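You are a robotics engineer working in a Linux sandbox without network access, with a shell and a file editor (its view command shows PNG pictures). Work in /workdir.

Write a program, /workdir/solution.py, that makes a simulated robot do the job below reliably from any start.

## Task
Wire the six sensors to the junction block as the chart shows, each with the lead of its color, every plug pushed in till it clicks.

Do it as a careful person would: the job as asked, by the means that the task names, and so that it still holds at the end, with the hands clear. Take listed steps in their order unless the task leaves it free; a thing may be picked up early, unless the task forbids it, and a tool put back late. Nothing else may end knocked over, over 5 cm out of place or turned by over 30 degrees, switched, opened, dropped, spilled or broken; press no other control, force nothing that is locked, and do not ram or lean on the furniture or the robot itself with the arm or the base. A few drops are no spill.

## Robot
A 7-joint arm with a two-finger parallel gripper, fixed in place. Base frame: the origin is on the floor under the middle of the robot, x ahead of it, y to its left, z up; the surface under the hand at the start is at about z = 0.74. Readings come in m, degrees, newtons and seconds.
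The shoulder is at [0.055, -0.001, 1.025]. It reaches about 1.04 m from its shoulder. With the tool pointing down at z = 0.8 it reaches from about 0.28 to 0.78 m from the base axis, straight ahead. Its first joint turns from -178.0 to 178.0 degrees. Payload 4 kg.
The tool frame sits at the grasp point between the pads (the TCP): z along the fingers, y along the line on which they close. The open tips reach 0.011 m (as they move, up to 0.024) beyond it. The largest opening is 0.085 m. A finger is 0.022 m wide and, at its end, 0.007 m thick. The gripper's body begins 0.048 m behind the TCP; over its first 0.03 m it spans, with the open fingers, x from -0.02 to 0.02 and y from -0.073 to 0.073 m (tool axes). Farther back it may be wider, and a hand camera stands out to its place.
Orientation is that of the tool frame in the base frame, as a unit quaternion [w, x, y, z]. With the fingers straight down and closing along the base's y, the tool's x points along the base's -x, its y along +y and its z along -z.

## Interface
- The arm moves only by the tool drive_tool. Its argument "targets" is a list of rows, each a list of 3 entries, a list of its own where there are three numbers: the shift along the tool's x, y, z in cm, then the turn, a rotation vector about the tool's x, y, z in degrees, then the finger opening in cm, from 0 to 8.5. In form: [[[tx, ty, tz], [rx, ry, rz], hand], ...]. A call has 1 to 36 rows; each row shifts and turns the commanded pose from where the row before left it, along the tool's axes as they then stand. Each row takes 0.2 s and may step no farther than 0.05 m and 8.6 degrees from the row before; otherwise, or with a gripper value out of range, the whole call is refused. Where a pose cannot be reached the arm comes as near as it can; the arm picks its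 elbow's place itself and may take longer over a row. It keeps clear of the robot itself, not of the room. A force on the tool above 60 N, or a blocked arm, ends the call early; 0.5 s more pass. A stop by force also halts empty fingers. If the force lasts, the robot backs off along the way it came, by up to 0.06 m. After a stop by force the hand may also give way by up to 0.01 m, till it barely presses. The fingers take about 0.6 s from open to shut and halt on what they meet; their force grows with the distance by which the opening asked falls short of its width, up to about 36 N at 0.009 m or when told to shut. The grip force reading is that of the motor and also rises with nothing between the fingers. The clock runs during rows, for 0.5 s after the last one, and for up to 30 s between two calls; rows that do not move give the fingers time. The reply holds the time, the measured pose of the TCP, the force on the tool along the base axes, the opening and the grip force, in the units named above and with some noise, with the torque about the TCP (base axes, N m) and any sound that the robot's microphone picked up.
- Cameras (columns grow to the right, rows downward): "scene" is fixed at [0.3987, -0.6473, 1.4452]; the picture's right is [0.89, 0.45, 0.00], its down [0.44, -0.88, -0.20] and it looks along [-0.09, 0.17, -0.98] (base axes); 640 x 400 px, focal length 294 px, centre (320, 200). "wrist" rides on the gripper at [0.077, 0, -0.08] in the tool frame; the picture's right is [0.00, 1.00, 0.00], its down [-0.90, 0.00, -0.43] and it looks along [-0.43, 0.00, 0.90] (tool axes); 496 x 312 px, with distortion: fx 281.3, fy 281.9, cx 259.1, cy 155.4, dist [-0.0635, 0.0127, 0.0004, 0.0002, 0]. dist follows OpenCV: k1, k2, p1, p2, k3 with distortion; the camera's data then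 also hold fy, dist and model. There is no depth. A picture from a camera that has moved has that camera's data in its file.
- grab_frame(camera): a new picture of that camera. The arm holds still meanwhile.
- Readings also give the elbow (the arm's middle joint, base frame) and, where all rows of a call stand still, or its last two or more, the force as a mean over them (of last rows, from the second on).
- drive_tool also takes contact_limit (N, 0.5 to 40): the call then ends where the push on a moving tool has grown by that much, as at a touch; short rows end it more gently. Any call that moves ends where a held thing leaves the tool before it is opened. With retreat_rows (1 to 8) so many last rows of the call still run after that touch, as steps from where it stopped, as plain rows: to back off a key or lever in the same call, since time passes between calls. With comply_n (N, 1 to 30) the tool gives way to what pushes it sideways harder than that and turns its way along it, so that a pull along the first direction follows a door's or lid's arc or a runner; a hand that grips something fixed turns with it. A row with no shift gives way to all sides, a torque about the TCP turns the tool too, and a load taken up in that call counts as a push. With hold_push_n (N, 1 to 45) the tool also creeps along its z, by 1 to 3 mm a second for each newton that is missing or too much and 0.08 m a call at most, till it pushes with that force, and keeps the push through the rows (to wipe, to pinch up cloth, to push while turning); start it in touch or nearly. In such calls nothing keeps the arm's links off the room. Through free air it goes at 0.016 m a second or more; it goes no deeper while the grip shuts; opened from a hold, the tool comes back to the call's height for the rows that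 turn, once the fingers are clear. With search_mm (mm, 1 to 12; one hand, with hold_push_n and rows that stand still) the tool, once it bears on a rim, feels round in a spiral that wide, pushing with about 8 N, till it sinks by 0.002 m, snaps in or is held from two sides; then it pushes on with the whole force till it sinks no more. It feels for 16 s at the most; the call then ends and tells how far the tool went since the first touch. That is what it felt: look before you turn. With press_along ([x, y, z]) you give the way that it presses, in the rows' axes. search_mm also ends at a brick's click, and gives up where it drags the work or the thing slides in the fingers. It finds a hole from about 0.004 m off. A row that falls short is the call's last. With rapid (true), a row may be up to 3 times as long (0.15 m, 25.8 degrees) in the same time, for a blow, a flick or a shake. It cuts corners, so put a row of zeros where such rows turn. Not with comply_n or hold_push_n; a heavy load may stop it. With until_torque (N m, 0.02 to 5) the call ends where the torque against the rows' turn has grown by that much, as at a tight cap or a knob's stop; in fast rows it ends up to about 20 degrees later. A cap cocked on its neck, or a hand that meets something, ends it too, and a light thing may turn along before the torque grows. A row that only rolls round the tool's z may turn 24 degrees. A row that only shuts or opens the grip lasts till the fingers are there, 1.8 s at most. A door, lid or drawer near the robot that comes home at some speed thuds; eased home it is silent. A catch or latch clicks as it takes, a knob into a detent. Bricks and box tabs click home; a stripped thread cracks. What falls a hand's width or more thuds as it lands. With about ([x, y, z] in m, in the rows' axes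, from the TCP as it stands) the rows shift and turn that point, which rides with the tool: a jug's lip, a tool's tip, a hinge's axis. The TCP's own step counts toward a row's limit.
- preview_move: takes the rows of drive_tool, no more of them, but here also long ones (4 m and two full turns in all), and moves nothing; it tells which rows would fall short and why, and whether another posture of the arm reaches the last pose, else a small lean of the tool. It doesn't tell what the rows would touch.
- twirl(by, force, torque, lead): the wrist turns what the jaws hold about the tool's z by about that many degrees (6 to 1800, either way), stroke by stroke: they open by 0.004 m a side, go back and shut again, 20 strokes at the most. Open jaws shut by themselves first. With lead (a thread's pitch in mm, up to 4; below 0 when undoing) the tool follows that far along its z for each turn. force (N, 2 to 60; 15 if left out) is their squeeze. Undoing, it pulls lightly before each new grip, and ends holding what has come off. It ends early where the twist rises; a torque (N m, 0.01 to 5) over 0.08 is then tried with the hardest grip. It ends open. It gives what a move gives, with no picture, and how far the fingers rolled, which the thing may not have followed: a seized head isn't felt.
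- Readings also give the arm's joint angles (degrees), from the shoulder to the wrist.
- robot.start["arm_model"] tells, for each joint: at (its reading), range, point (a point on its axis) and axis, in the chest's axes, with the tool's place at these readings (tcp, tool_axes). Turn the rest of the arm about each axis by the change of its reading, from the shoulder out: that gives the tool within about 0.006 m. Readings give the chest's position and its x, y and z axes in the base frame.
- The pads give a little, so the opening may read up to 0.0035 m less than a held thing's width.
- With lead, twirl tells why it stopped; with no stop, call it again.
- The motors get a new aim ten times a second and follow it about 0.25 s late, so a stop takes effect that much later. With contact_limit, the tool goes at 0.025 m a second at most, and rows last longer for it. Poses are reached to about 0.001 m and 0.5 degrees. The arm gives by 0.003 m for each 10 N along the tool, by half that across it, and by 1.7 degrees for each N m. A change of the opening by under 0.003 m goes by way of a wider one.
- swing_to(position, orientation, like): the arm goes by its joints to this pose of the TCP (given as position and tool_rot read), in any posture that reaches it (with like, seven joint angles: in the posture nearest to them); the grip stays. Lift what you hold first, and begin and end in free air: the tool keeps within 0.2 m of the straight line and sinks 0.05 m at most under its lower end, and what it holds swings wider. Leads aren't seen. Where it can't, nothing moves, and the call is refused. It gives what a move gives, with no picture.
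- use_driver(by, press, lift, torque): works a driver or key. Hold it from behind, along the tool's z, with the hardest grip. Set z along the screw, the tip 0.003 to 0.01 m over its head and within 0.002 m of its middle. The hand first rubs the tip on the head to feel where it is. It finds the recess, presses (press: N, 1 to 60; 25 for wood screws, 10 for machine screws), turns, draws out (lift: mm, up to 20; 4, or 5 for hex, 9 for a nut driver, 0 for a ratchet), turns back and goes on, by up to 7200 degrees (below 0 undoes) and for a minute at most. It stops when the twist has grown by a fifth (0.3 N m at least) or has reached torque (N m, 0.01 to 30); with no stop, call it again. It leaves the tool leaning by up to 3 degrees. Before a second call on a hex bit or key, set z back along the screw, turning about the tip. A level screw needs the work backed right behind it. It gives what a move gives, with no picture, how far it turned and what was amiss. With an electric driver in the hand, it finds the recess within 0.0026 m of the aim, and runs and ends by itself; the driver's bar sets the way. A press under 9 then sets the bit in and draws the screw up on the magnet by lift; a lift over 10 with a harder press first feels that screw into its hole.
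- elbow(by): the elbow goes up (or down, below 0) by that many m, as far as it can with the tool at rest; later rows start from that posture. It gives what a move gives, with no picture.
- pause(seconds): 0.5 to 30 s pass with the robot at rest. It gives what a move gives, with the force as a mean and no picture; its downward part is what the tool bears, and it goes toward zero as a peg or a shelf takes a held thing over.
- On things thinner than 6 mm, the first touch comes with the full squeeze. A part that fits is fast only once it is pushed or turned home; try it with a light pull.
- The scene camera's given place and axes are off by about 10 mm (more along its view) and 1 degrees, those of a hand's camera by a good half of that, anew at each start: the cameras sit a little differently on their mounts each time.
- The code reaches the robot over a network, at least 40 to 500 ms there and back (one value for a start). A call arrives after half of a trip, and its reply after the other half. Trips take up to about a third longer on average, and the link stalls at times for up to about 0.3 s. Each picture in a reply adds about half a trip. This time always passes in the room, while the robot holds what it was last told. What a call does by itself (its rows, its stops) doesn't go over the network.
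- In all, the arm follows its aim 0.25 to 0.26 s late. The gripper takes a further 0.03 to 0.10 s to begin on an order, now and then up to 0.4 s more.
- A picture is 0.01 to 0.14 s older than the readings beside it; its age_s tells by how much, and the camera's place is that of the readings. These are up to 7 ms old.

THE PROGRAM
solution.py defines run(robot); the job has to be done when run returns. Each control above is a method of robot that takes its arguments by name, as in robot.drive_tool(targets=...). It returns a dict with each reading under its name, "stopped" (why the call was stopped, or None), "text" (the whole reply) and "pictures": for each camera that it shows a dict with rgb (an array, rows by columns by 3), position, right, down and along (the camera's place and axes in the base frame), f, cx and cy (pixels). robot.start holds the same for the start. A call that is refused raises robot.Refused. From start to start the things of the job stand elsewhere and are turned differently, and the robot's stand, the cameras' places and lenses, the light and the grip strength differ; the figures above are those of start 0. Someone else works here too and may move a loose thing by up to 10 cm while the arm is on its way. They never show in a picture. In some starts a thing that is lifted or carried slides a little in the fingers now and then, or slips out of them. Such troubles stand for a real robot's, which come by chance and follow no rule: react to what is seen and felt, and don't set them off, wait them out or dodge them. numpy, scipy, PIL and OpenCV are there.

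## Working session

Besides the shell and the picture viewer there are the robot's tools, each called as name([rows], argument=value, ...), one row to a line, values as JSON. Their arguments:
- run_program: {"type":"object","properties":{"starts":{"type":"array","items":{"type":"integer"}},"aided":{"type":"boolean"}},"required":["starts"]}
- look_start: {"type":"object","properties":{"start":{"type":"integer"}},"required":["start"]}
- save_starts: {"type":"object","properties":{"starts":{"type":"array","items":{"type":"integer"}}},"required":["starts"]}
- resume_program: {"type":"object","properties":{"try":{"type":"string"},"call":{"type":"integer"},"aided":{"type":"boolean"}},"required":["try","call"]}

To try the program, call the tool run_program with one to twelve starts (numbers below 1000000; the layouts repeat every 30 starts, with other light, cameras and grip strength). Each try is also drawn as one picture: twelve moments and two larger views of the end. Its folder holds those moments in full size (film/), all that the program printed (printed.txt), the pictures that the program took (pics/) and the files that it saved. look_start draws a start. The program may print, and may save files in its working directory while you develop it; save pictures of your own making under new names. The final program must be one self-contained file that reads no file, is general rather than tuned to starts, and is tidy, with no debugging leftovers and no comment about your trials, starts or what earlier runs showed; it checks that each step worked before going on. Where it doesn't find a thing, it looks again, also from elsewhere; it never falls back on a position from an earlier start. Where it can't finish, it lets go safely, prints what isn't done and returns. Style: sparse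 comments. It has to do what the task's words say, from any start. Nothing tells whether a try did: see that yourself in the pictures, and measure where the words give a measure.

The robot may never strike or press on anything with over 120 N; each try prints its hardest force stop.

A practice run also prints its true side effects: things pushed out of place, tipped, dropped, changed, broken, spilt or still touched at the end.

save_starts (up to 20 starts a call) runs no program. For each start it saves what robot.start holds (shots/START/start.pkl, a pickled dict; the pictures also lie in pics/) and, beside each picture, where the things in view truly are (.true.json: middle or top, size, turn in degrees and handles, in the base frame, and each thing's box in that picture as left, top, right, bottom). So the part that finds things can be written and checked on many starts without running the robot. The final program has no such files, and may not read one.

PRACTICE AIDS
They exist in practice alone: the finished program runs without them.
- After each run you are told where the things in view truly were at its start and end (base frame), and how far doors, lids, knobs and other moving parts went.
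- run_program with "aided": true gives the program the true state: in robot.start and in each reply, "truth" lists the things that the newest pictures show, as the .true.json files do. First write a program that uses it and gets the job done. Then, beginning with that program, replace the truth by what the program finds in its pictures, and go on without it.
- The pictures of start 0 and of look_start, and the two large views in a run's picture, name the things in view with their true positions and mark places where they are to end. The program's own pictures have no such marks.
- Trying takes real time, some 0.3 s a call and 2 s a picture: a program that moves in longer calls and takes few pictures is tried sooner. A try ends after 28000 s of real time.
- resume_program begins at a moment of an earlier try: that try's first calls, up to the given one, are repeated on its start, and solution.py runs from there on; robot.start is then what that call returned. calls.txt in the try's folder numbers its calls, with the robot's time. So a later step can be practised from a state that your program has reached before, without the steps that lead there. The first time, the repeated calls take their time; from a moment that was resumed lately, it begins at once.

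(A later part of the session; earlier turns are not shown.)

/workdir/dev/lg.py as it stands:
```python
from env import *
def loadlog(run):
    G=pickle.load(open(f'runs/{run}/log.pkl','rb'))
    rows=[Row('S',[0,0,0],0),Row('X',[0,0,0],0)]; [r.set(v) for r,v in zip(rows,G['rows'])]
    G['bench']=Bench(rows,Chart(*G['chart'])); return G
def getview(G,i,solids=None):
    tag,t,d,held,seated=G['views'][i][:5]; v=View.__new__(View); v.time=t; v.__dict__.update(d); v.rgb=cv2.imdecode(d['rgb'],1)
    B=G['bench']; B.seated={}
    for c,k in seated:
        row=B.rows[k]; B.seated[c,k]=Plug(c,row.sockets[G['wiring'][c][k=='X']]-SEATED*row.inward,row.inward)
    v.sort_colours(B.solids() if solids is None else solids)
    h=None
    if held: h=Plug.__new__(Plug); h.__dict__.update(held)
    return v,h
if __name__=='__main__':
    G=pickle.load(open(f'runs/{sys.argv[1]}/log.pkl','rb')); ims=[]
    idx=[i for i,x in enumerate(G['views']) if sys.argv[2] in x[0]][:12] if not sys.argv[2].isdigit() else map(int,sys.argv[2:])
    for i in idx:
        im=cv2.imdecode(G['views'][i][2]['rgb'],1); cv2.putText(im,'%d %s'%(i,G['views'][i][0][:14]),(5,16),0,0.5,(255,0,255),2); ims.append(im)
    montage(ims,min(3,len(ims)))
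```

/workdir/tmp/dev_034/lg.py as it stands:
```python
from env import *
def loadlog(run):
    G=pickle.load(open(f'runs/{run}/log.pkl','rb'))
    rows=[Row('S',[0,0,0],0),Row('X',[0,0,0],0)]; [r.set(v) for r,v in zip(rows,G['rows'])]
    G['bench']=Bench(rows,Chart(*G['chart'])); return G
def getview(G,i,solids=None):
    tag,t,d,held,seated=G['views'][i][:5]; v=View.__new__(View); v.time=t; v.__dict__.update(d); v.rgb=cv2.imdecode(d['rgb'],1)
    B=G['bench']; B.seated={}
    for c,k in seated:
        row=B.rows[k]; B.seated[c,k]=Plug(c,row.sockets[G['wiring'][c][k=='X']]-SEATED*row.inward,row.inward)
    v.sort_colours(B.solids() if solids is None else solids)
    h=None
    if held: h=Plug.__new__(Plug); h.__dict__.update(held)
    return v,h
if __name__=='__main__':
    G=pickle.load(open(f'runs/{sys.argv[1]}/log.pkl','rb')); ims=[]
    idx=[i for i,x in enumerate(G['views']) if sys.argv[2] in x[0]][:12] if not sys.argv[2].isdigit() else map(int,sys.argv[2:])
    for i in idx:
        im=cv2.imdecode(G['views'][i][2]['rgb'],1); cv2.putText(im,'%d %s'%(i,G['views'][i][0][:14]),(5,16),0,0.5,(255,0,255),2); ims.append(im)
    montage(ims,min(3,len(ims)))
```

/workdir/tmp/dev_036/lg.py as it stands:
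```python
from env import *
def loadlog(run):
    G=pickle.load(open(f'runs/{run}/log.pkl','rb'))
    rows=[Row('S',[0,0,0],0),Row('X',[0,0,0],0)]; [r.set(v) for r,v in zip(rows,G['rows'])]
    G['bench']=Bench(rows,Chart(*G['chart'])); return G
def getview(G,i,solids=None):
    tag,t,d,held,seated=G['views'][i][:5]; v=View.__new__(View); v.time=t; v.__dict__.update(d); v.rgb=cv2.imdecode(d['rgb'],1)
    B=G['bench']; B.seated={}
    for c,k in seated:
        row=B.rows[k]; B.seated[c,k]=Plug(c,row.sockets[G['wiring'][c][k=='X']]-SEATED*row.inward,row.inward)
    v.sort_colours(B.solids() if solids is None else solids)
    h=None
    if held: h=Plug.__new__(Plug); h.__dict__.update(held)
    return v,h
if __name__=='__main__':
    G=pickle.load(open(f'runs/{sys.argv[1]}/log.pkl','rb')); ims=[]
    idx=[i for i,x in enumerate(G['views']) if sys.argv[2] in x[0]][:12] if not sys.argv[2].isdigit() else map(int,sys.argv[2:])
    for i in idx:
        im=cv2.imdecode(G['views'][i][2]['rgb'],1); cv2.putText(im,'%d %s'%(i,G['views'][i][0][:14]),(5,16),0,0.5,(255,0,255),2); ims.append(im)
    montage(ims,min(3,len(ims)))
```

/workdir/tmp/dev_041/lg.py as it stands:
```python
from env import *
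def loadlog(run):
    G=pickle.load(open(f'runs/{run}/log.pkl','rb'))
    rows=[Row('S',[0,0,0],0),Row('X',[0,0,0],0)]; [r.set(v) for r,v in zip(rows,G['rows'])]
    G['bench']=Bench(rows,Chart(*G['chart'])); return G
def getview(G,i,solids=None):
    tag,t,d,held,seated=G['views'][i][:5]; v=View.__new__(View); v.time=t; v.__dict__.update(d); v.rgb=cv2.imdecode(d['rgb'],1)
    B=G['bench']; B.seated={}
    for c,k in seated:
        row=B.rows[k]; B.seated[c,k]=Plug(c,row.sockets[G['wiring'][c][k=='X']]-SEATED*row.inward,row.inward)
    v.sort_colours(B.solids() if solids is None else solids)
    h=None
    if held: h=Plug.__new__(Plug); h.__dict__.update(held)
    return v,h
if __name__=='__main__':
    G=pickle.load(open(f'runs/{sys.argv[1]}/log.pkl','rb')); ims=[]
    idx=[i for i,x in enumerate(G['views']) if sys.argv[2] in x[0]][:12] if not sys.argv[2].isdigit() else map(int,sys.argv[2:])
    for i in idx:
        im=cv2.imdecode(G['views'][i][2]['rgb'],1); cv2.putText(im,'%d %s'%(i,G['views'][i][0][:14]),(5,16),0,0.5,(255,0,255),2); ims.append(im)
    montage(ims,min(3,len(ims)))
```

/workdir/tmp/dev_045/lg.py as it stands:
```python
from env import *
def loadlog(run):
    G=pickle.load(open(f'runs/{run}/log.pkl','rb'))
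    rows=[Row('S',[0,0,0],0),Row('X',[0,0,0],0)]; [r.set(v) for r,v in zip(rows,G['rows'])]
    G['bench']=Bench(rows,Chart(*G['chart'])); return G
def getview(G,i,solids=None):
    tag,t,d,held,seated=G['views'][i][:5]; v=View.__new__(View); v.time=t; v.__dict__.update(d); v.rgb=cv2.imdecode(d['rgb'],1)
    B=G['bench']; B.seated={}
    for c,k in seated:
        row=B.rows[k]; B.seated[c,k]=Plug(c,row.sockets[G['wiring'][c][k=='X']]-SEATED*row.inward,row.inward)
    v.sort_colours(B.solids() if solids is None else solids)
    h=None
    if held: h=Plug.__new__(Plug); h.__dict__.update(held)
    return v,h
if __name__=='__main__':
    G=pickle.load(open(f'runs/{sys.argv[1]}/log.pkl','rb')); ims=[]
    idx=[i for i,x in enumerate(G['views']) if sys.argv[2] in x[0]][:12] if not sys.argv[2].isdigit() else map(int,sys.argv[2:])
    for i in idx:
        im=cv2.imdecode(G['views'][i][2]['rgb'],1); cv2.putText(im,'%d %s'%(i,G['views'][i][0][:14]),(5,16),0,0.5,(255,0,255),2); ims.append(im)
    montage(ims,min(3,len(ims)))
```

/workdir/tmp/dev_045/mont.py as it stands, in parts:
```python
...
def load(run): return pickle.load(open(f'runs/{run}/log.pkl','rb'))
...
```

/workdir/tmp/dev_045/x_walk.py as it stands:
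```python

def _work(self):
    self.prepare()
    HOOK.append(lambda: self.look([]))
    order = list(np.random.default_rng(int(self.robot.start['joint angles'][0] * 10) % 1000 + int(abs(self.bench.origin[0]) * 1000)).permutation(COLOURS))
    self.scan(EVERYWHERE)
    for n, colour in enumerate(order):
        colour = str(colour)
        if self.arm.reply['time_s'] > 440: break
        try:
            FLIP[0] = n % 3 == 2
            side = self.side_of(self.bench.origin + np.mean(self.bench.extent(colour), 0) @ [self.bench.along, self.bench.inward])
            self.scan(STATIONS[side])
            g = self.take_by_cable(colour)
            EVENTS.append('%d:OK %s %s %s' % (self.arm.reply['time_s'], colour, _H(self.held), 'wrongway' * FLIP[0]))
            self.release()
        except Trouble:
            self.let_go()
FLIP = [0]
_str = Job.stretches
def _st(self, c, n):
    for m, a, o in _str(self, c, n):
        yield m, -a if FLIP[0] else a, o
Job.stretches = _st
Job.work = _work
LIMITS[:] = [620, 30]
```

```bash
cd /workdir; cat dev/x_walk.py; cat dev/lg2.py; for s in 240 247 253 251; do echo "== $s"; grep -e ' hold ' -e lowered -e regrip -e 'at hand' -e 'drag' runs/048_start$s/log.txt | cut -c1-200; done
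```

```text
def _work(self):
    self.prepare()
    order = list(np.random.default_rng(int(self.robot.start['joint angles'][0] * 10) % 1000 + int(abs(self.bench.origin[0]) * 1000) + 1).permutation(COLOURS))
    self.scan(EVERYWHERE)
    order = [str(c) for c in order if self.bench.covered_by(c, [o for o in COLOURS if o != c]) == 0]
    colour = order[0]
    for n in range(1, 7):
        if self.arm.reply['time_s'] > 290: break
        try:
            g = None
            AIM[0] = (0.055, 0.12, 0.2, 0.09)[(n + int(abs(self.bench.origin[0]) * 1000)) % 4]
            colour = order[(n - 1) % len(order)]
            if n == 0:
                styles = [s for s in STYLES if abs(s[2]) > 0.1 and abs(s[1]) > 0.3]
                styles = styles[int(abs(self.bench.origin[1]) * 1000) % len(styles):]
                g = next((g for g in (self.plan(p, styles) for p in self.bench.plugs(colour)) if g), None)
            if g:
                self.back_off(self.pick_up(g).plug)
                g = self.take_anew(colour)
            else:
                g = self.take_by_cable(colour)
            EVENTS.append('%d:OK %s %s' % (self.arm.reply['time_s'], colour, _H(self.held)))
            self.release()
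        except Trouble:
            self.let_go()
        self.scan(STATIONS[self.side_of(self.arm.position)])
Job.work = _work
AIM = [0]
_course = Bench.course
def _c(self, c):
    p, w = _course(self, c)
    keep = w > AIM[0] - 0.02
    return (p[keep], w[keep]) if keep.any() else (p, w)
Bench.course = _c
Job.necks = lambda s, c: iter(())

LIMITS[:] = [420, 30]
from lg import *
ims=[]
for spec in sys.argv[1:]:
    run,*idx=spec.split(','); G=pickle.load(open(f'runs/{run}/log.pkl','rb'))
    for i in map(int,idx):
        im=cv2.imdecode(G['views'][i][2]['rgb'],1); cv2.putText(im,'%s %d t%d'%(run[-3:],i,G['views'][i][1]),(5,20),0,0.7,(255,0,255),2); ims.append(cv2.resize(im,None,fx=0.76,fy=0.76,interpolation=cv2.INTER_AREA))
montage(ims,4)
== 240
 102.9  hold [0.528, 0.132, 0.027] yaw -5 0.026 0.078
 111.1  hold [0.528, 0.132, 0.027] yaw -2 0.026 0.08
 172.3  lowered orange[0.5, -0.0, 0.006] y0 p0 b0.00 n0.00 hand [0.499, -0.003, 0.029] 0.0028
 173.2   at hand None
 175.3   regrip w=0.0022 dt=2.1 F=[-1.2, -0.1, 3.9] off=[-0.8 -1.9  1.7]
 176.1   at hand None
 178.4   regrip w=0.0026 dt=2.3 F=[-1.4, 0.3, 6.6] off=[ 1.3 -1.6  1.3]
 179.3   at hand None
 181.8   regrip w=0.0027 dt=2.5 F=[-3.6, -0.7, 7.4] off=[-2.8  3.4  1.4]
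 182.7   at hand None
 241.5  lowered orange[0.5, -0.1, 0.006] y0 p0 b0.00 n0.00 hand [0.5, -0.103, 0.028] 0.0029
 254.3  hold [-0.506, 0.051, 0.027] yaw 16 0.026 0.056
 264.4  hold [-0.506, 0.051, 0.027] yaw 14 0.026 0.055
 327.0  lowered green[-0.32, -0.08, 0.006] y90 p0 b0.00 n0.00 hand [-0.32, -0.08, 0.028] 0.0037
 327.8   at hand None
 329.9   regrip w=0.0037 dt=2.1 F=[-5.1, 0.0, 9.0] off=[-3.4 -1.3  3.1]
 330.8   at hand None
 333.7   regrip w=0.0037 dt=2.9 F=[-4.2, -1.6, 9.8] off=[3.3 2.  3. ]
 334.5   at hand None
 337.3   regrip w=0.0037 dt=2.8 F=[-7.3, 0.0, 17.9] off=[-1.3  1.6  2.5]
 338.1   at hand None
 395.8  lowered green[-0.22, -0.1, 0.006] y90 p0 b0.00 n0.00 hand [-0.22, -0.099, 0.029] 0.0033
== 247
 114.7  hold [0.333, 0.126, 0.025] yaw 3 0.026 0.056
 123.2  hold [0.334, 0.125, 0.025] yaw 1 0.026 0.055
 185.0  lowered yellow[0.36, 0.02, 0.006] y0 p0 b0.00 n0.00 hand [0.36, 0.017, 0.029] 0.0036
 186.0   at hand (array([55. , -0.7]), 'yaw', -2, 'b1.00 n1.00')
 188.4   regrip w=0.0150 dt=2.4 F=[0.4, -0.1, 0.4] off=[ 0.1 -0.4 -0.3]
 189.4   at hand (array([10.3, -0.7]), 'yaw', 0, 'b0.00 n0.00')
 191.7   regrip w=0.0150 dt=2.3 F=[-1.1, -1.1, 1.3] off=[ 0.2  1.3 -0.4]
 192.6   at hand (array([2.9, 0.9]), 'yaw', -1, 'b0.00 n0.00')
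 202.9  hold [0.423, 0.075, 0.025] yaw -1 0.026 0.112
 208.4  hold [0.424, 0.07, 0.025] yaw 0 0.026 0.117
 296.8  lowered white[-0.38, 0.04, 0.006] y0 p0 b0.00 n0.00 hand [-0.381, 0.039, 0.033] 0.0032
 297.7   at hand None
 300.3   regrip w=0.0039 dt=2.6 F=[-2.9, 1.1, 7.2] off=[0.6 2.4 3.9]
 301.2   at hand None
 305.0   regrip w=0.0072 dt=3.8 F=[-2.6, -2.6, 10.4] off=[ 1.  -4.6  3.3]
 306.0   at hand None
 309.3   regrip w=0.0065 dt=3.3 F=[-5.3, -5.3, 16.9] off=[-1.8  2.8  3.1]
 310.2   at hand None
 367.6  lowered white[-0.38, -0.06, 0.006] y0 p0 b0.00 n0.00 hand [-0.38, -0.059, 0.029] 0.0057
== 253
 113.3  hold [0.346, 0.042, 0.025] yaw -2 0.026 0.056
 122.0  hold [0.346, 0.049, 0.025] yaw -2 0.026 0.049
 179.3  lowered yellow[0.36, 0.04, 0.006] y0 p0 b0.00 n0.00 hand [0.361, 0.036, 0.029] 0.0035
 180.3   at hand (array([49.3, -0.6]), 'yaw', 1, 'b1.00 n0.71')
 182.7   regrip w=0.0209 dt=2.4 F=[0.6, 2.5, 5.9] off=[-1.1  1.5  2.9]
 183.6   at hand (array([0.9, 0.2]), 'yaw', 0, 'b0.00 n0.00')
 194.8  hold [0.517, 0.127, 0.028] yaw 9 0.014 0.112
 200.8  hold [0.521, 0.105, 0.028] yaw 6 0.014 0.133
 265.4  lowered orange[0.46, -0.02, 0.006] y-14 p0 b0.00 n0.00 hand [0.458, -0.026, 0.029] 0.0016
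 266.3   at hand None
 268.7   regrip w=0.0037 dt=2.4 F=[-1.7, -0.4, 1.7] off=[-2.7  1.4 -0.4]
 269.6   at hand None
 272.0   regrip w=0.0033 dt=2.4 F=[-0.3, 0.5, 0.9] off=[-0.  -0.5 -0.5]
 273.0   at hand None
 275.3   regrip w=0.0038 dt=2.3 F=[0.0, -0.5, 0.3] off=[ 0.5 -0.3 -0. ]
 276.3   at hand None
 335.4  lowered orange[0.434, -0.117, 0.006] y-14 p0 b0.00 n0.00 hand [0.432, -0.123, 0.03] 0.0038
== 251
 125.2  hold [-0.455, 0.077, 0.025] yaw -15 0.026 0.055
 138.5  hold [-0.455, 0.076, 0.025] yaw -15 0.026 0.057
 200.3  lowered red[-0.4, 0.04, 0.006] y-15 p0 b0.00 n0.00 hand [-0.4, 0.04, 0.028] 0.0036
 201.5   at hand (array([56.4,  6. ]), 'yaw', 7, 'b0.98 n0.88')
 204.5   regrip w=0.0154 dt=3.0 F=[1.5, 0.2, 0.0] off=[-0.3 -1.2 -0.1]
 205.6   at hand (array([13.4, -1.4]), 'yaw', -2, 'b0.00 n0.00')
 208.6   regrip w=0.0154 dt=3.0 F=[-0.4, 0.6, -1.0] off=[-0.6  0.8 -0.2]
 209.7   at hand (array([ 9.8, -0.1]), 'yaw', -1, 'b0.00 n0.00')
 212.5   regrip w=0.0154 dt=2.8 F=[-0.1, 0.7, 1.7] off=[0.8 0.5 0.5]
 213.7   at hand (array([2.1, 0.9]), 'yaw', 0, 'b0.00 n0.00')
 225.4  hold [0.472, 0.121, 0.027] yaw 13 0.026 0.114
 240.3  hold [0.523, 0.126, 0.027] yaw 16 0.026 0.109
 240.3  hold [0.523, 0.126, 0.027] yaw 16 0.026 0.109
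 245.0  hold [0.523, 0.126, 0.027] yaw 16 0.026 0.109
 310.4  lowered orange[0.44, 0.0, 0.006] y0 p0 b0.00 n0.00 hand [0.44, -0.003, 0.029] 0.001
 311.5   at hand None
 314.5   regrip w=0.0007 dt=3.0 F=[0.8, 2.7, 5.6] off=[1.8 0.8 1.8]
```

```bash
cd /workdir; cat > dev/t29.py <<'EOF'
import pickle,sys
for spec in sys.argv[1:]:
    run,a,b=spec.split(',')
    G=pickle.load(open(f'runs/{run}/log.pkl','rb'))
    print(run,[(i,int(v[1])) for i,v in enumerate(G['views']) if float(a)<=v[1]<=float(b)])
EOF
python3 dev/t29.py 048_start240,100,400 048_start247,200,370 048_start253,190,340 048_start251,220,320
```

```text
048_start240 [(13, 102), (14, 111), (15, 173), (16, 176), (17, 179), (18, 182), (19, 251), (20, 254), (21, 264), (22, 327), (23, 330), (24, 334), (25, 338)]
048_start247 [(19, 202), (20, 208), (21, 297), (22, 301), (23, 306), (24, 310)]
048_start253 [(18, 191), (19, 194), (20, 200), (21, 266), (22, 269), (23, 273), (24, 276)]
048_start251 [(20, 221), (21, 225), (22, 240), (23, 245), (24, 311)]
```

```bash
cd /workdir; python3 dev/lg2.py 048_start240,14,15,16,17,18,21,22,23,24,25 048_start247,20,21,22,23,24 048_start253,20,21,22,23,24
```

```text
(no output)
```

View /workdir/tmp/a.png

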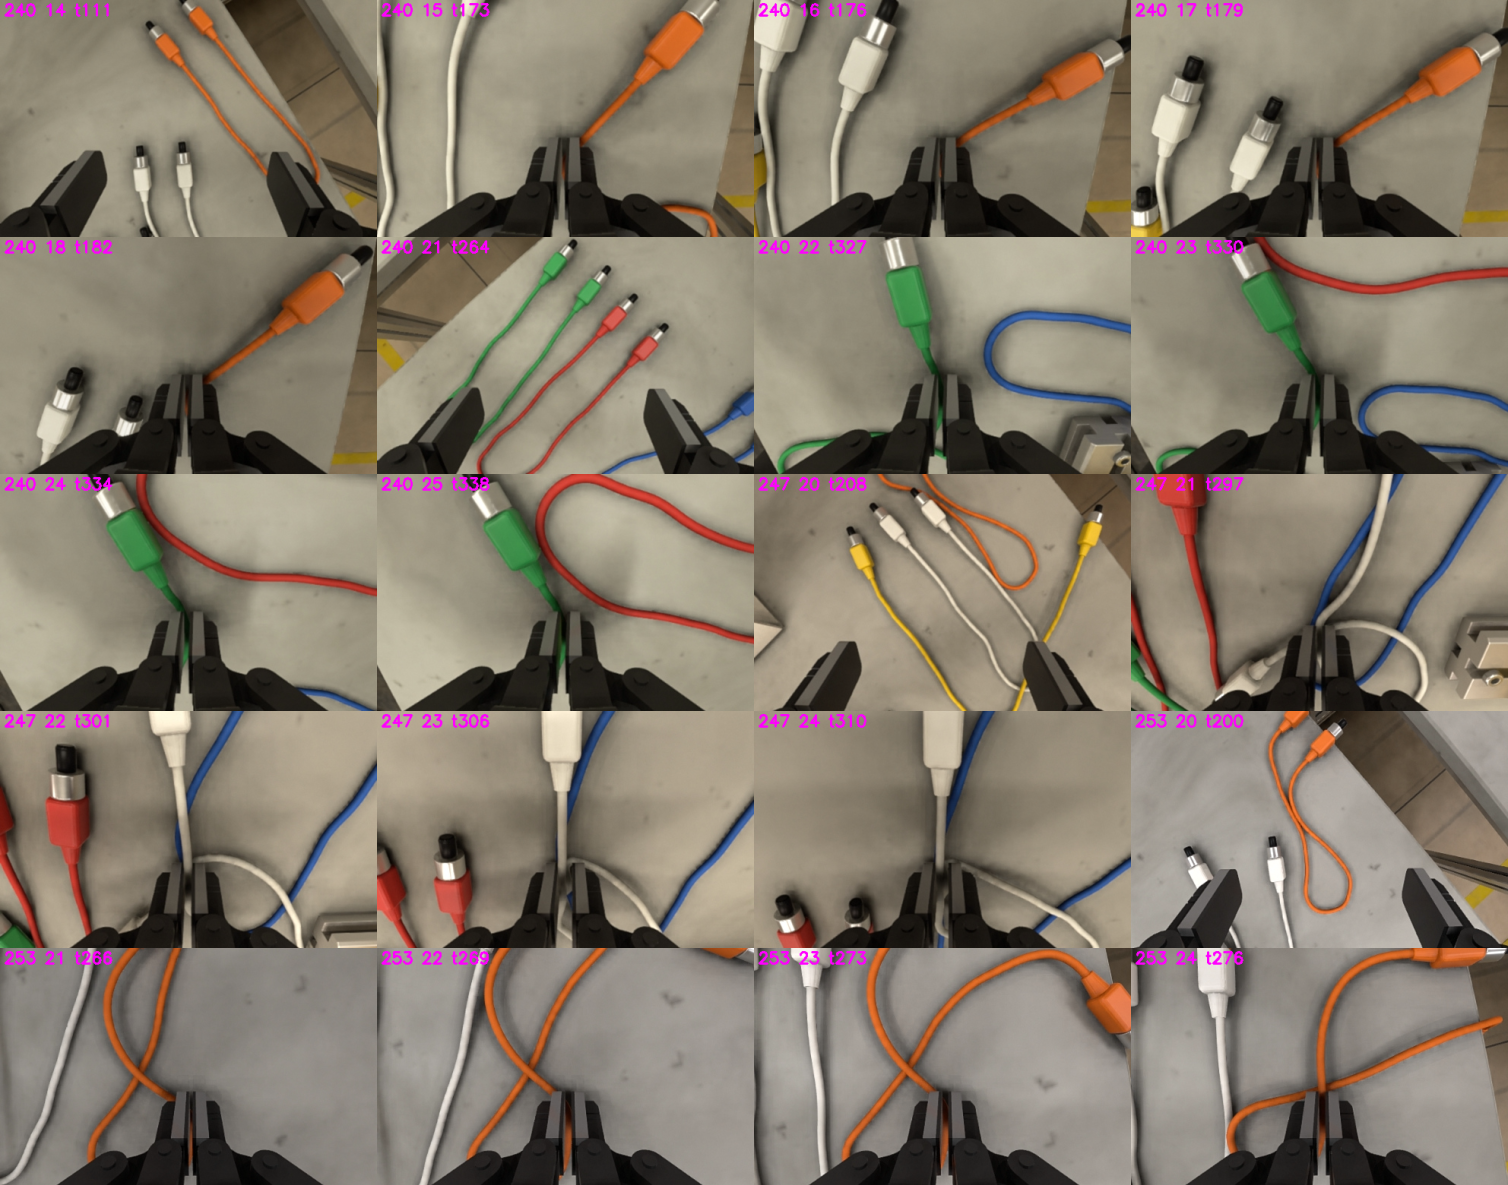

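```bash
cd /workdir; cat dev/p5_plug.py; sed -n '/def regrip/,/^    def /p' dev/p1_base.py; cat dev/lg.py; cat dev/t22.py
```

```text
# ------------------------------------------------------------------- plugs

PLUG_HALF = 0.0075     # half the side of its square body
PLUG_TIP = 0.035       # from the middle of the body
SEATED = 0.0244        # from the middle of the body to the socket's face
SIDE, TOP, SLEEVE, NOSE = 1, 2, 3, 4


class Plug:
    """centre is the middle of its body, axis points toward its tip."""

    def __init__(self, colour, centre, axis, above=UP):
        self.colour, self.centre, self.axis = colour, np.array(centre, float), unit(axis)
        self.aside = unit(np.cross(above, self.axis))
        self.above = np.cross(self.axis, self.aside)
        self.body = self.nose = self.fit = 0.0   # how plainly it was seen
        self.nose_hidden = False
        self.crowded = self.covered = False

    def credible(self):
        return self.body > 0.55 and self.nose > 0.3 or self.body > 0.78 and self.nose_hidden

    def plain(self):
        return self.body > 0.7 and self.nose > 0.45

    def at(self, points):
        return self.centre + np.asarray(points, float) @ np.array([self.axis, self.aside, self.above])

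    def moved(self, along=0.0, aside=0.0, above=0.0, yaw=0.0, pitch=0.0):
        axis = self.axis + np.tan(yaw) * self.aside + np.tan(pitch) * self.above
        return Plug(self.colour, self.at([along, aside, above]), axis, self.above)

    def carried(self, shift, R):
        return Plug(self.colour, shift + R @ self.centre, R @ self.axis, R @ self.above)

    def solid(self):
        corners = list(product((-0.028, SEATED), (-0.0085, 0.0085), (-0.0085, 0.0085)))
        return Solid(self.at(corners), (*COLOURS, "black"))

    def inspect(self, view):
        """Notes whether other things lie where the fingers go, or across its back."""
        rest = np.ones_like(view.clear["table"])
        view.blank(rest, self.at(list(product((-0.03, 0.036), (-0.009, 0.009), (-0.008, 0.009)))))
        foreign = sum(ramp(view.maps[name], 0.3, 0.7) for name in COLOURS if name != self.colour)
        beside = [(s, side * t, -0.003) for s in np.linspace(-0.013, 0.013, 14) for side in (-1, 1) for t in np.linspace(0.009, 0.021, 7)]
        back = [(s, t, PLUG_HALF) for s in np.linspace(-0.011, 0.011, 12) for t in (-0.004, 0, 0.004)]
        self.crowded = view.sample((foreign + ramp(view.maps[self.colour], 0.3, 0.7)) * rest, self.at([beside])).mean() > 0.025
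        self.covered = view.sample(foreign, self.at([back])).mean() > 0.15
        return self


def plug_parts():
    """Convex parts of a plug, as (kind, corners)."""
    def tube(*rings):
        return np.array([(s, r * np.cos(a), r * np.sin(a)) for s, r in rings for a in np.arange(12) * np.pi / 6])

    edge = PLUG_HALF - 0.0015
    outline = [(y * a, z * b) for y, z in ((PLUG_HALF, edge), (edge, PLUG_HALF)) for a in (-1, 1) for b in (-1, 1)]
    return [(TOP, tube((-0.026, 0.0033), (-0.012, 0.005))),
            (SIDE, np.array([(s, y, z) for s in (-0.012, 0.0122) for y, z in outline])),
            (TOP, np.array(list(product((-0.012, 0.0122), (-0.007, 0.007), (PLUG_HALF,))))),
            (SLEEVE, tube((0.0122, 0.007), (0.025, 0.007))),
            (NOSE, tube((0.025, 0.00425), (PLUG_TIP, 0.00425)))]


PLUG_PARTS = plug_parts()


class Outline:
    """Compares a plug's outline with the piece of a picture around its expected place."""

    def __init__(self, view, plug, room=0.012):
        self.view = view
        corners = view.project(plug.at(list(product((-0.026 - room, PLUG_TIP + room), *[(-0.008 - room, 0.008 + room)] * 2))))
        pixel = np.linalg.norm(plug.centre - view.position) / view.focal[0]
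        self.zoom, self.corner = pixel / 0.0004, corners.min(0)
        size = np.clip((corners.max(0) - self.corner) * self.zoom, 8, 400).astype(int)
        shift = np.array([[1 / self.zoom, 0, self.corner[0]], [0, 1 / self.zoom, self.corner[1]]])

        def cut(image):
            return cv2.warpAffine(image, shift, tuple(size.tolist()), flags=cv2.INTER_LINEAR | cv2.WARP_INVERSE_MAP)

        self.clear, self.clear_black = cut(view.clear[plug.colour]), cut(view.clear["black"])
        self.colour, self.black = cut(view.maps[plug.colour]), cut(view.maps["black"])
        own, strict = self.colour - 0.5 * self.clear, plug.colour != "white"
        self.worth = np.stack([0 * own, own if strict else 0.3 * (own + 0.3 * self.clear), own,
                               0.5 * strict * (0.3 * self.clear - self.colour),
                               1.5 * (self.black - 0.5 * self.clear_black)]).reshape(5, -1)
        self.index = np.arange(self.worth.shape[1])

    def draw(self, plug):
        labels = np.zeros(self.colour.shape, np.uint8)
        level = (self.view.position - plug.centre) @ plug.axis
        for kind, corners in sorted(PLUG_PARTS, key=lambda part: -abs(np.clip(level, *part[1][[0, -1], 0]) - level)):
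            uv = (self.view.project(plug.at(corners)) - self.corner) * self.zoom
            cv2.fillConvexPoly(labels, cv2.convexHull(np.round(16 * uv).astype(np.int32)), kind, shift=4)
        return labels

    def score(self, plug):
        return self.worth[self.draw(plug).ravel(), self.index].sum() / 1500

    def rate(self, plug):
        labels = self.draw(plug)
        parts = (self.colour, TOP), (self.colour, SLEEVE), (self.black, NOSE), (1 - self.clear_black, NOSE)
        plug.body, sleeve, plug.nose, hidden = (float(image[labels == kind].sum() / max((labels == kind).sum(), 1)) for image, kind in parts)
        plug.nose_hidden = plug.nose + hidden > 0.8
        if plug.colour != "white":
            plug.body -= max(0.0, 1.5 * sleeve - 0.3)
        return plug


def fit_plug(plug, views, steps, leeway=None):
    """The plug moved, in the ways that steps names, to where the views show it."""
    outlines = [Outline(view, plug) for view in views]

    def score(x):
        by = dict(zip(steps, x))
        moved = plug.moved(**by)
        return sum(o.score(moved) for o in outlines) - sum(0.01 * (by[k] / size) ** 2 for k, size in (leeway or {}).items())

    x, value = climb(score, list(steps.values()))
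    fitted = outlines[-1].rate(plug.moved(**dict(zip(steps, x))))
    fitted.fit = value
    return fitted


FLAT = dict(along=0.002, aside=0.002, yaw=0.1)


def plugs_in(view, colour, near, size, z=TABLE_Z + PLUG_HALF):
    """The plugs of a colour within a square, taken to lie level at height z; the plainest first."""
    points = grid(np.array([*near[:2], z]), np.eye(3)[0], np.eye(3)[1], (size, size), 0.0015)
    mass = cv2.GaussianBlur(view.sample(view.maps[colour], points + PLUG_HALF * UP), (0, 0), 2.7)
    tops = np.argwhere((mass > 0.58) & (mass == ndimage.maximum_filter(mass, 9)))
    coloured = [(list(product((-9, -3, 3, 9), (-4.5, 0, 4.5), (7.5,))), 1.0), (list(product((-8, 0, 8), (-14, 14), (0,))), -0.5),
                ([(-18, 0, 4)], 0.3), ([(18, -3, 6), (18, 3, 6)], -0.3 * (colour != "white"))]
    black = [(list(product((27, 30), (-1.5, 1.5), (3,))), 0.8), ([(41, 0, 0), (30, -10, 0), (30, 10, 0)], -0.4)]
    guesses = [Plug(colour, along * heading(yaw), heading(yaw))
               for yaw in rad(np.arange(0, 360, 8)) for along in (-0.008, -0.004, 0, 0.004, 0.008)]
    probes = [(view.maps[name], np.array([guess.at(0.001 * np.array(spots)) for guess in guesses]), weight)
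              for name, groups in ((colour, coloured), ("black", black)) for spots, weight in groups]
    rough = []
    for place in points[tuple(tops.T)]:
        scores = sum(weight * view.sample(image, spots + place).mean(1) for image, spots, weight in probes)
        best = guesses[scores.argmax()]
        rough.append((scores.max(), Plug(colour, best.centre + place, best.axis)))
    found = []
    for score, plug in sorted(rough, key=lambda item: -item[0])[:20]:
        ring = plug.at([[(s, t, 0) for s in np.linspace(-0.02, 0.045, 12) for t in (-0.022, -0.015, 0.015, 0.022)]])
        on_table = view.sample(view.maps["table"], ring).sum() > 0.3 * view.sample(view.clear["table"], ring).sum()
        whole = view.frames(plug.at([(-PLUG_TIP, 0, 0), (0.03, 0, 0)]))
        if score > 1.05 and on_table and whole and all(np.linalg.norm(plug.centre - other.centre) > 0.013 for other in found):
            plug = fit_plug(plug, [view], FLAT)
            if plug.credible() and all(np.linalg.norm(plug.centre - other.centre) > 0.012 for other in found):
                found.append(plug)
    return found


def locate(first, second, views):
    """The plug that two views show at these places, or None if they can't be the same one."""
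    rays = [unit(plug.centre - view.position) for plug, view in zip((first, second), views)]
    heights = TABLE_Z + PLUG_HALF + np.arange(0, 0.09, 0.001)
    a, b = (view.position + np.outer((heights - view.position[2]) / ray[2], ray) for view, ray in zip(views, rays))
    gaps = np.linalg.norm(a - b, axis=1)
    k = np.argmin(gaps + 0.05 * (heights - heights[0]))
    if gaps[k] > 0.005 or first.axis @ second.axis < 0.9:
        return None
    flat = fit_plug(Plug(second.colour, b[0], second.axis * [1, 1, 0]), views, FLAT)
    free = fit_plug(Plug(second.colour, b[k], second.axis), views, dict(FLAT, above=0.002, pitch=0.1),
                    dict(above=0.01, pitch=0.15))
    raised = free.centre[2] - heights[0] > 0.0015 + 0.012 * abs(free.axis[2])
    return free if raised and free.fit > flat.fit + 0.04 else flat
    def regrip(self, p, R, opening):
        """Opens, darts to a pose and shuts in one call, so that what lies between the fingers has no time to slide off."""
        self.opening = 0.0
        self.follow([(self.position, self.axes), (p, R)], step=0.1, swivel=24.0, rest=1, opening=opening, rapid=True)

    def swing(self, p, R):
from env import *
def loadlog(run):
    G=pickle.load(open(f'runs/{run}/log.pkl','rb'))
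    rows=[Row('S',[0,0,0],0),Row('X',[0,0,0],0)]; [r.set(v) for r,v in zip(rows,G['rows'])]
    G['bench']=Bench(rows,Chart(*G['chart'])); return G
def getview(G,i,solids=None):
    tag,t,d,held,seated=G['views'][i][:5]; v=View.__new__(View); v.time=t; v.__dict__.update(d); v.rgb=cv2.imdecode(d['rgb'],1)
    B=G['bench']; B.seated={}
    for c,k in seated:
        row=B.rows[k]; B.seated[c,k]=Plug(c,row.sockets[G['wiring'][c][k=='X']]-SEATED*row.inward,row.inward)
    v.sort_colours(B.solids() if solids is None else solids)
    h=None
    if held: h=Plug.__new__(Plug); h.__dict__.update(held)
    return v,h
if __name__=='__main__':
    G=pickle.load(open(f'runs/{sys.argv[1]}/log.pkl','rb')); ims=[]
    idx=[i for i,x in enumerate(G['views']) if sys.argv[2] in x[0]][:12] if not sys.argv[2].isdigit() else map(int,sys.argv[2:])
    for i in idx:
        im=cv2.imdecode(G['views'][i][2]['rgb'],1); cv2.putText(im,'%d %s'%(i,G['views'][i][0][:14]),(5,16),0,0.5,(255,0,255),2); ims.append(im)
    montage(ims,min(3,len(ims)))
from t16 import *
import time
for spec in sys.argv[1:]:
    run,col,*idx=spec.split(',')
    G,J=job(run); B=J.bench
    B.record([getview(G,int(i))[0] for i in idx],[col]); t=time.time()
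    try:
        p,R,o,a=J.hold_for(col); r=(round(a,3),B.local(p).round(3), round(np.degrees(wrap(bearing(R[:,0])-B.yaw))), round(np.degrees(np.arcsin(R[2,0]))), o)
    except Trouble as e: r=e
    print(spec,[P(B,p) for p in B.loose],[B.local(h).round(3)[:2] for h in B.heads(col)],'peril',B.peril(col),r,round(time.time()-t,1))
```

```bash
cd /workdir; cat dev/wrap.py; cat dev/p1_base.py
```

```text
# ======== development logging
import pickle, time, functools, traceback
LOG = dict(views=[], lines=[], maps=[])
def _say(job, *a):
    line = '%6.1f ' % job.arm.reply.get('time_s', 0) + ' '.join(str(x) for x in a)
    LOG['lines'].append(line)
def _L(job, p): return job.bench.local(np.asarray(p)).round(3).tolist()
def _P(job, p): return '%s%s y%d p%d b%.2f n%.2f%s%s' % (p.colour, _L(job, p.centre), np.degrees(wrap(bearing(p.axis) - job.bench.yaw)), np.degrees(np.arcsin(p.axis[2])), p.body, p.nose, ' crowded' * bool(p.crowded), ' covered' * bool(p.covered))
def _H(h): return 'c%s pitch%.1f yaw%.1f' % ((h.centre * 1000).round(1).tolist(), np.degrees(np.arcsin(h.axis[2])), np.degrees(np.arcsin(h.axis[1])))
def _G(job, g): return '%s tilt%d roll%d op%.3f cost%.1f %s' % (_P(job, g.plug), round(np.degrees(g.style[1])), round(np.degrees(g.style[2])), g.opening, g.cost, 'direct' if g.direct else 'INDIRECT')
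EVENTS = []
def _hook(cls, name, before=None, after=None):
    f = getattr(cls, name)
    @functools.wraps(f)
    def g(self, *a, **k):
        if before: before(self, *a, **k)
        try:
            r = f(self, *a, **k)
        except Trouble as t:
            if not hasattr(t, 'said'):
                t.said = 1
                _say(self, '!! TROUBLE in', name, t, '|', self.arm.reply.get('stopped'), '| w', self.arm.width, _L(self, self.arm.position) if self.bench else '', self.arm.reply['text'][-150:] if 'reach' in self.arm.reply['text'] else '')
                EVENTS.append('%d:%s:%s' % (self.arm.reply.get('time_s', 0), name, t))
            raise
        if after: after(self, r, *a, **k)
        return r
    setattr(cls, name, g)
_grab = Hand.look
def _look(self, solids=None):
    import inspect
    v = _grab(self, solids)
    tag = '/'.join(f.function for f in inspect.stack()[1:5] if f.function not in ('g', '<listcomp>', 'look_at'))
    LOG['views'].append((tag, self.arm.reply['time_s'], dict(rgb=cv2.imencode('.jpg', v.rgb, [1, 97, cv2.IMWRITE_JPEG_SAMPLING_FACTOR, cv2.IMWRITE_JPEG_SAMPLING_FACTOR_444])[1], **{k: x for k, x in v.__dict__.items() if k not in ('maps', 'clear', 'rgb')}),
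                         self.held and self.held.__dict__, list(self.bench.seated) if self.bench else []))
    _say(self, '   view', len(LOG['views']) - 1, tag, np.degrees(self.arm.joints).round().astype(int).tolist())
    return v
Hand.look = _look
_hook(Job, 'prepare', after=lambda s, r: (_say(s, 'prepared', s.wiring, s.mount.round(4)), LOG.update(mount=s.mount, rows=[r.values for r in s.bench.rows.values()], chart=(s.bench.chart.foot, s.bench.chart.yaw), wiring=s.wiring)))
_hook(Job, 'measure_rows', after=lambda s, r, a: r or EVENTS.append('survey failed'))
_hook(Job, 'scan', after=lambda s, r, *a: _say(s, 'scan', '; '.join(_P(s, p) for p in s.bench.loose)))
for _n in ('pick_up', 'work_along'): _hook(Job, _n, before=lambda s, g, **k: _say(s, 'WIRE', _G(s, g), s.bench.ends_done(g.plug.colour)))
_hook(Job, 'back_off')
_hook(Job, 'sight', after=lambda s, r, g, *a: _say(s, ' sight', _P(s, r)))
_hook(Job, 'take', before=lambda s, g: _say(s, ' take', _G(s, g)), after=lambda s, r, g: _say(s, ' took', s.arm.width, _H(s.held), 'off', ((s.arm.position - g.p) * 1000).round(1)))
_hook(Job, 'lay', after=lambda s, r, *a: _say(s, ' laid', _L(s, r)))
_hook(Job, 'start_over', before=lambda s, c: (_say(s, 'START OVER', c), EVENTS.append('%d:over %s' % (s.arm.reply['time_s'], c))))
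_hook(Job, 'refit_held', after=lambda s, r, *a: _say(s, ' refit', _H(s.held), s.arm.width))
def _pushed(s, r, kind):
    r = s.arm.clicked()
    _say(s, ' pushed', r, s.arm.sounds, 'off', (1000 * (s.bench.local(s.arm.position) - s.bench.local(s.before(s.held, kind, SEATED - PLUG_TIP)[0]))).round(1))
    if not r or not s.arm.sounds: EVENTS.append('%d:push %s %s' % (s.arm.reply['time_s'], r, s.arm.sounds))
_hook(Job, 'push_home', after=_pushed)
_hook(Job, 'stays', after=lambda s, r, k: r or _say(s, ' did not stay'))
_hook(Job, 'reseat', before=lambda s, *a: (_say(s, 'RESEAT', a), EVENTS.append('%d:reseat' % s.arm.reply['time_s'])))
_hook(Job, 'lower', after=lambda s, r, p, h=0: r and (_say(s, ' lowered', _P(s, p), 'hand', _L(s, s.arm.position), s.arm.width), EVENTS.append('%d:lower' % s.arm.reply['time_s'])))
_hook(Job, 'plug_at_hand', after=lambda s, r, here: _say(s, '  at hand', r and (((r.centre - here.centre) @ np.array([here.axis, here.aside]).T * 1000).round(1), 'yaw', round(np.degrees(wrap(bearing(r.axis) - bearing(here.axis)))), 'b%.2f n%.2f' % (r.body, r.nose))))
_hook(Job, 'search', before=lambda s, c: (_say(s, 'SEARCH', c), EVENTS.append('%d:search %s' % (s.arm.reply['time_s'], c))))
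_hook(Job, 'take_by_cable', before=lambda s, c: (_say(s, 'DRAG', c), EVENTS.append('%d:drag %s' % (s.arm.reply['time_s'], c))))
_hook(Job, 'hold_for', after=lambda s, r, c: _say(s, ' hold', _L(s, r[0]), 'yaw', round(np.degrees(wrap(bearing(r[1][:, 0]) - s.bench.yaw))), r[2], round(r[3], 3)))
_regrip = Arm.regrip
def _rg(self, p, R, o):
    t = self.reply['time_s']
    _regrip(self, p, R, o)
    LOG['lines'].append('%6.1f   regrip w=%.4f dt=%.1f F=%s off=%s' % (self.reply['time_s'], self.width, self.reply['time_s'] - t, self.force.tolist(), (1000 * (self.position - p)).round(1)))
    if HOOK: HOOK[0]()
HOOK = []
Arm.regrip = _rg
_hook(Job, 'doubtful', after=lambda s, r: (_say(s, 'doubtful', r), r and EVENTS.append('doubt %s' % r)))
for _n in ('travel', 'carry', 'plug_in', 'close_on', 'way_to', 'hold_for', 'line_up', 'wire', 'take_anew', 'enter_lane'): _hook(Job, _n)
class Abort(Exception): pass
LIMITS = [3300, 24]
_drive = Arm.drive
def _drv(self, rows, rest=0, opening=None, **o):
    if self.reply.get('time_s', 0) > LIMITS[0] or sum(e.count(':') > 1 for e in EVENTS) > LIMITS[1]: raise Abort()
    r = _drive(self, rows, rest, opening, **o)
    if not r or 'hold_push_n' in o or self.reply.get('heard'):
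        LOG['lines'].append('%6.1f      drive %s stop=%s heard=%s F=%s w=%s j=%s %s' % (self.reply['time_s'], {k: round(float(v)) for k, v in o.items() if k != 'press_along'}, str(self.reply['stopped'])[11:45], self.reply.get('heard'), self.force.tolist(), self.width, self.reply['joint angles'] if not r and not o else '', self.reply.get('the tool went since the first touch', '')))
    return r
Arm.drive = _drv
_run = run
def run(robot):
    t0 = time.process_time()
    try:
        _run(robot)
    except Abort:
        print('ABORTED')
    except Exception:
        print(traceback.format_exc()[-900:])
    print('cpu %.0f views %d' % (time.process_time() - t0, len(LOG['views'])), LOG['lines'][-1][:7], EVENTS)
    open('log.txt', 'w').write('\n'.join(LOG['lines']))
    pickle.dump(LOG, open('log.pkl', 'wb'))
"""Wires six sensors to a junction block as the chart behind them shows."""
from contextlib import suppress
from itertools import chain, combinations, permutations, product

import cv2
import numpy as np
from scipy import ndimage
from scipy.optimize import least_squares, linear_sum_assignment, minimize
from scipy.sparse.csgraph import dijkstra
from scipy.spatial import ConvexHull, cKDTree
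from scipy.spatial.transform import Rotation, Slerp

UP = np.array([0.0, 0.0, 1.0])
rad = np.radians


class Trouble(Exception):
    """A step that did not work."""


class Empty(Trouble):
    """The fingers closed on nothing."""


# ---------------------------------------------------------------- geometry

def unit(v):
    v = np.asarray(v, float)
    return v / np.linalg.norm(v)


def heading(yaw):
    return np.array([np.cos(yaw), np.sin(yaw), 0.0])


def bearing(v):
    return float(np.arctan2(v[1], v[0]))


def wrap(angle):
    return (angle + np.pi) % (2 * np.pi) - np.pi


def turn(rotvec):
    return cv2.Rodrigues(np.asarray(rotvec, float))[0]


def rotvec(matrix):
    return Rotation.from_matrix(matrix).as_rotvec()


def tool_axes(yaw, tilt=0.0):
    """Fingers down and leaning by tilt toward yaw, the camera on that side."""
    z = np.sin(tilt) * heading(yaw) - np.cos(tilt) * UP
    x = np.cos(tilt) * heading(yaw) + np.sin(tilt) * UP
    return np.column_stack([x, np.cross(z, x), z])


def box(origin, across, along, xs, ys, zs):
    return np.array([origin + x * across + y * along + z * UP for x, y, z in product(xs, ys, zs)])


class Solid:
    """A convex thing to keep clear of; `looks` names the tints it may be mistaken for."""

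    def __init__(self, corners, looks=()):
        self.corners, self.looks = corners, looks
        self.planes = ConvexHull(corners).equations

    def distance(self, points):
        return (points @ self.planes[:, :3].T + self.planes[:, 3]).max(-1)

    def outward(self, point):
        return self.planes[np.argmax(self.planes @ [*point, 1]), :3]


def climb(score, steps):
    """The offsets from zero at which score is highest, and its value there."""
    steps = np.array(steps, float)
    x = np.zeros(len(steps))
    for size in (1.0, 0.4):
        simplex = x + size * np.vstack([np.zeros(len(x)), np.eye(len(x))])
        result = minimize(lambda y: -score(y * steps), x, method="Nelder-Mead",
                          options=dict(initial_simplex=simplex, xatol=0.04, fatol=np.inf, maxfev=60 * len(x)))
        x = result.x
    return x * steps, -result.fun


# --------------------------------------------------------------------- arm

FINGER_TIP = 0.0243   # beyond the TCP, when nearly shut
TABLE_Z = 0.74


def finger(opening, side):
    """Four corners at each of five cross-sections of a finger, from its tip back, in tool axes."""
    gap, back = opening / 2, 0.0133 * (opening / 0.085) ** 3
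    sections = [(0.011, gap, gap + 0.0075, FINGER_TIP - back), (0.012, gap, gap + 0.013, 0.013 - back),
                (0.014, gap, gap + 0.016, -0.005 - back), (0.02, gap - 0.005, gap + 0.033, -0.027 - back),
                (0.02, 0.0, 0.066 + 0.15 * gap, -0.068 - back)]
    return np.array([[(a * x, side * y, z) for a in (-1, 1) for y in (inner, outer)] for x, inner, outer, z in sections])


def hand_balls(opening):
    """Middles (tool axes) and radii of balls that cover the fingers, the cameras and the wrist."""
    ends = np.array([finger(opening, side) for side in (-1, 1)])
    cuts = np.concatenate([ends[:, :-1] * s + ends[:, 1:] * (1 - s) for s in np.linspace(0, 1, 5)])
    rim = [np.outer((a, 1 - a), (b, 1 - b)).ravel() for a, b in product(np.linspace(0, 1, 5), (0, 0.5, 1)) if a % 1 * (b % 1) == 0]
    fingers = (np.array(rim) @ cuts).reshape(-1, 3)
    rest = np.array([(0, 0, -z, 0.043) for z in np.arange(0.1, 0.32, 0.035)]
                    + [(0.05, 0, -0.1, 0.022), (0.085, 0, -0.093, 0.026), (-0.055, 0, -0.13, 0.025),
                       (0.06, -0.03, -0.18, 0.028), (0.06, 0.03, -0.18, 0.028)])
    return np.vstack([fingers, rest[:, :3]]), np.concatenate([np.zeros(len(fingers)), rest[:, 3]])


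def cylindrical(p, R):
    """A pose as bearing, radius, height, yaw against the bearing, and lean."""
    side = bearing(p)
    R = turn(-side * UP) @ R
    hinge = np.cross(-UP, R[:, 2])
    lean = hinge * np.arccos(np.clip(-R[2, 2], -1, 1)) / max(np.linalg.norm(hinge), 1e-9)
    return np.array([side, np.hypot(p[0], p[1]), p[2], bearing(turn(-lean) @ R[:, 0]), lean[0], lean[1]])


def route(stops):
    """Poses from stop to stop that go round the robot and keep the last joint off its limit."""
    poses = []
    for start, goal in zip(stops, stops[1:]):
        a, b = cylindrical(*start), cylindrical(*goal)
        n = int(max(np.linalg.norm(goal[0] - start[0]) / 0.035, np.abs(b - a)[3:].max() / 0.11)) + 1
        for side, r, z, yaw, *lean in np.linspace(a, b, n + 1)[1:]:
            poses.append((r * heading(side) + z * UP, turn(side * UP) @ turn([*lean, 0]) @ tool_axes(yaw)))
    return poses


class Kinematics:
    def __init__(self, start):
        model = start["arm_model"]
        chest = np.array(start["chest position"])
        frame = np.array(start["chest axes"]).T
        self.at = rad(model["at"])
        self.low, self.high = rad(model["range"]).T
        self.points = np.array(model["point"]) @ frame.T + chest
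        self.axes = np.array([unit(frame @ a) for a in model["axis"]])
        self.tcp = frame @ model["tcp"] + chest
        self.tool = Rotation.from_matrix(frame @ np.array(model["tool_axes"]).T).as_matrix()

    def forward(self, q):
        R, t = np.eye(3), np.zeros(3)
        points, axes = [], []
        for point, axis, angle in zip(self.points, self.axes, q - self.at):
            points.append(R @ point + t)
            axes.append(R @ axis)
            R = R @ turn(axis * angle)
            t = points[-1] - R @ point
        p = R @ self.tcp + t
        axes = np.array(axes)
        return p, R @ self.tool, np.hstack([np.cross(axes, p - np.array(points)), axes]).T, points

    def solve(self, p, R, margin=rad(4)):
        """Joint angles with the elbow up that reach the pose, or None."""
        side = bearing(p - 0.3 * R[:, 2])
        q = np.array([side, 0.7, 0.0, 1.5, 0.0, 0.6, wrap(bearing(R[:, 1]) + np.pi / 2 - side)])
        low, high = self.low + margin, self.high - margin
        low[3] = max(low[3], rad(18))
        weights = np.array([1.0, 1.0, 0.3, 1.0, 0.5, 1.0, 1.0])
        for _ in range(60):
            at, axes, J, _ = self.forward(q)
            error = np.concatenate([p - at, 0.3 * rotvec(R @ axes.T)])
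            if np.linalg.norm(error) < 5e-4:
                return q
            J[3:] *= 0.3
            free = weights.copy()
            for _ in range(2):
                step = free * (J.T @ np.linalg.solve((J * free) @ J.T + 1e-4 * np.eye(6), error))
                free[((q <= low) & (step < 0)) | ((q >= high) & (step > 0))] = 0
            q = np.clip(q + step * min(1.0, 0.4 / max(np.abs(step).max(), 1e-9)), low, high)
        return None

    def forearm(self, q):
        points = self.forward(q)[3]
        return np.linspace(points[3], points[5], 8)

    @staticmethod
    def stable(q):
        """Whether the elbow is up and ahead of the shoulder; rows keep such a posture."""
        return q is not None and q[1] > rad(7) and abs(q[2]) < rad(75)

    def near(self, p, R):
        """The pose itself or else one close to it that a stable posture reaches."""
        outward = heading(bearing(p))
        shifts = (0, -0.05, -0.1, -0.15) + (0.05, 0.1) * bool(p[2] > TABLE_Z + 0.3)
        for lean, shift in sorted(product(range(-60, 61, 10), shifts), key=lambda x: abs(x[0]) + 500 * abs(x[1])):
            pose = p + shift * outward, turn(rad(lean) * np.cross(outward, UP)) @ R
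            if self.stable(self.solve(*pose)):
                return pose
        return p, R


class Arm:
    """Drives the tool to poses in the base frame."""

    def __init__(self, robot):
        self.robot = robot
        self.kinematics = Kinematics(robot.start)
        self.sounds = []
        self.read(robot.start)
        self.opening = min(0.085, self.width)

    def read(self, reply):
        self.reply = reply
        self.position = np.array(reply["position"], float)
        w, x, y, z = reply["tool_rot"]
        self.axes = Rotation.from_quat([x, y, z, w]).as_matrix()
        self.force = np.array(reply.get("mean force", reply["contact_force"]), float)
        self.width, self.joints = reply["width"], rad(reply["joint angles"])
        if reply.get("heard"):
            self.sounds.append(str(reply["heard"]))
        return reply

    def clicked(self):
        return any("snap" in sound or "click" in sound for sound in self.sounds)

    def drive(self, rows, rest=0, opening=None, **options):
        """Runs rows of (shift, turn), with another opening if one is given, then rests; tells whether all of them ran."""
        rows = [[(100 * shift).tolist(), np.degrees(spin).tolist(), 100 * (opening or self.opening)] for shift, spin in rows]
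        rows += [[[0, 0, 0], [0, 0, 0], 100 * self.opening]] * rest
        for i in range(0, len(rows), 36):
            reply = self.read(self.robot.drive_tool(targets=rows[i:i + 36], **options))
            if reply["stopped"] or "out of reach" in reply["text"]:
                return False
        return True

    def follow(self, poses, step=0.04, swivel=8.0, **options):
        rows, p0, R0 = [], self.position, self.axes
        for p, R in poses:
            spin = rotvec(R0.T @ R)
            n = int(max(np.linalg.norm(p - p0) / step, np.degrees(np.linalg.norm(spin)) / swivel)) + 1
            rows += [((R0 @ turn(spin * i / n)).T @ (p - p0) / n, spin / n) for i in range(n)]
            p0, R0 = p, R
        return self.drive(rows, **options)

    def glide(self, poses, step):
        """Follows the poses with soft starts and stops, so that what hangs from the hand doesn't swing."""
        places, axes = zip((self.position, self.axes), *poses)
        turns = Rotation.from_matrix(np.array(axes))
        rows = np.maximum(np.linalg.norm(np.diff(places, axis=0), axis=1) / step, (turns[:-1].inv() * turns[1:]).magnitude() / rad(5))
        marks = np.cumsum([0, *(rows + 1e-6)])
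        calls = int(marks[-1] / 29) + 1
        progress = np.cumsum(np.tile(np.convolve(np.ones(int(marks[-1] / calls) + 1), np.ones(6)), calls))
        for times in np.split(progress / progress[-1] * marks[-1], calls):
            between = np.column_stack([np.interp(times, marks, x) for x in np.transpose(places)])
            if not self.follow(zip(between, Slerp(marks, turns)(times).as_matrix())):
                return False
        return True

    def move(self, p, R=None, **options):
        return self.follow([(p, self.axes if R is None else R)], **options)

    def shift(self, by, step=0.04, **options):
        n = int(np.linalg.norm(by) / step) + 1
        return self.drive([(self.axes.T @ by / n, np.zeros(3))] * n, **options)

    def miss(self, p, R):
        return np.linalg.norm(p - self.position), np.degrees(np.linalg.norm(rotvec(R @ self.axes.T)))

    def settle(self, p, R, within=0.0005, tries=4):
        """Corrects the pose till the readings agree with it."""
        for _ in range(tries):
            off, askew = self.miss(p, R)
            if off < within and askew < 0.5:
                break
            self.move(p, R if askew > 0.4 else self.axes, step=0.02, rest=1)
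        off, askew = self.miss(p, R)
        return off < 0.003 and askew < 2

    def grip(self, opening):
        self.opening = opening
        self.drive([], rest=2)

    def regrip(self, p, R, opening):
        """Opens, darts to a pose and shuts in one call, so that what lies between the fingers has no time to slide off."""
        self.opening = 0.0
        self.follow([(self.position, self.axes), (p, R)], step=0.1, swivel=24.0, rest=1, opening=opening, rapid=True)

    def swing(self, p, R):
        q = self.kinematics.solve(p, R)
        if q is None:
            return False
        x, y, z, w = Rotation.from_matrix(R).as_quat().tolist()
        try:
            self.read(self.robot.swing_to(position=p.tolist(), orientation=[w, x, y, z], like=np.degrees(q).tolist()))
        except self.robot.Refused:
            return False
        return self.miss(p, R)[0] < 0.01
```

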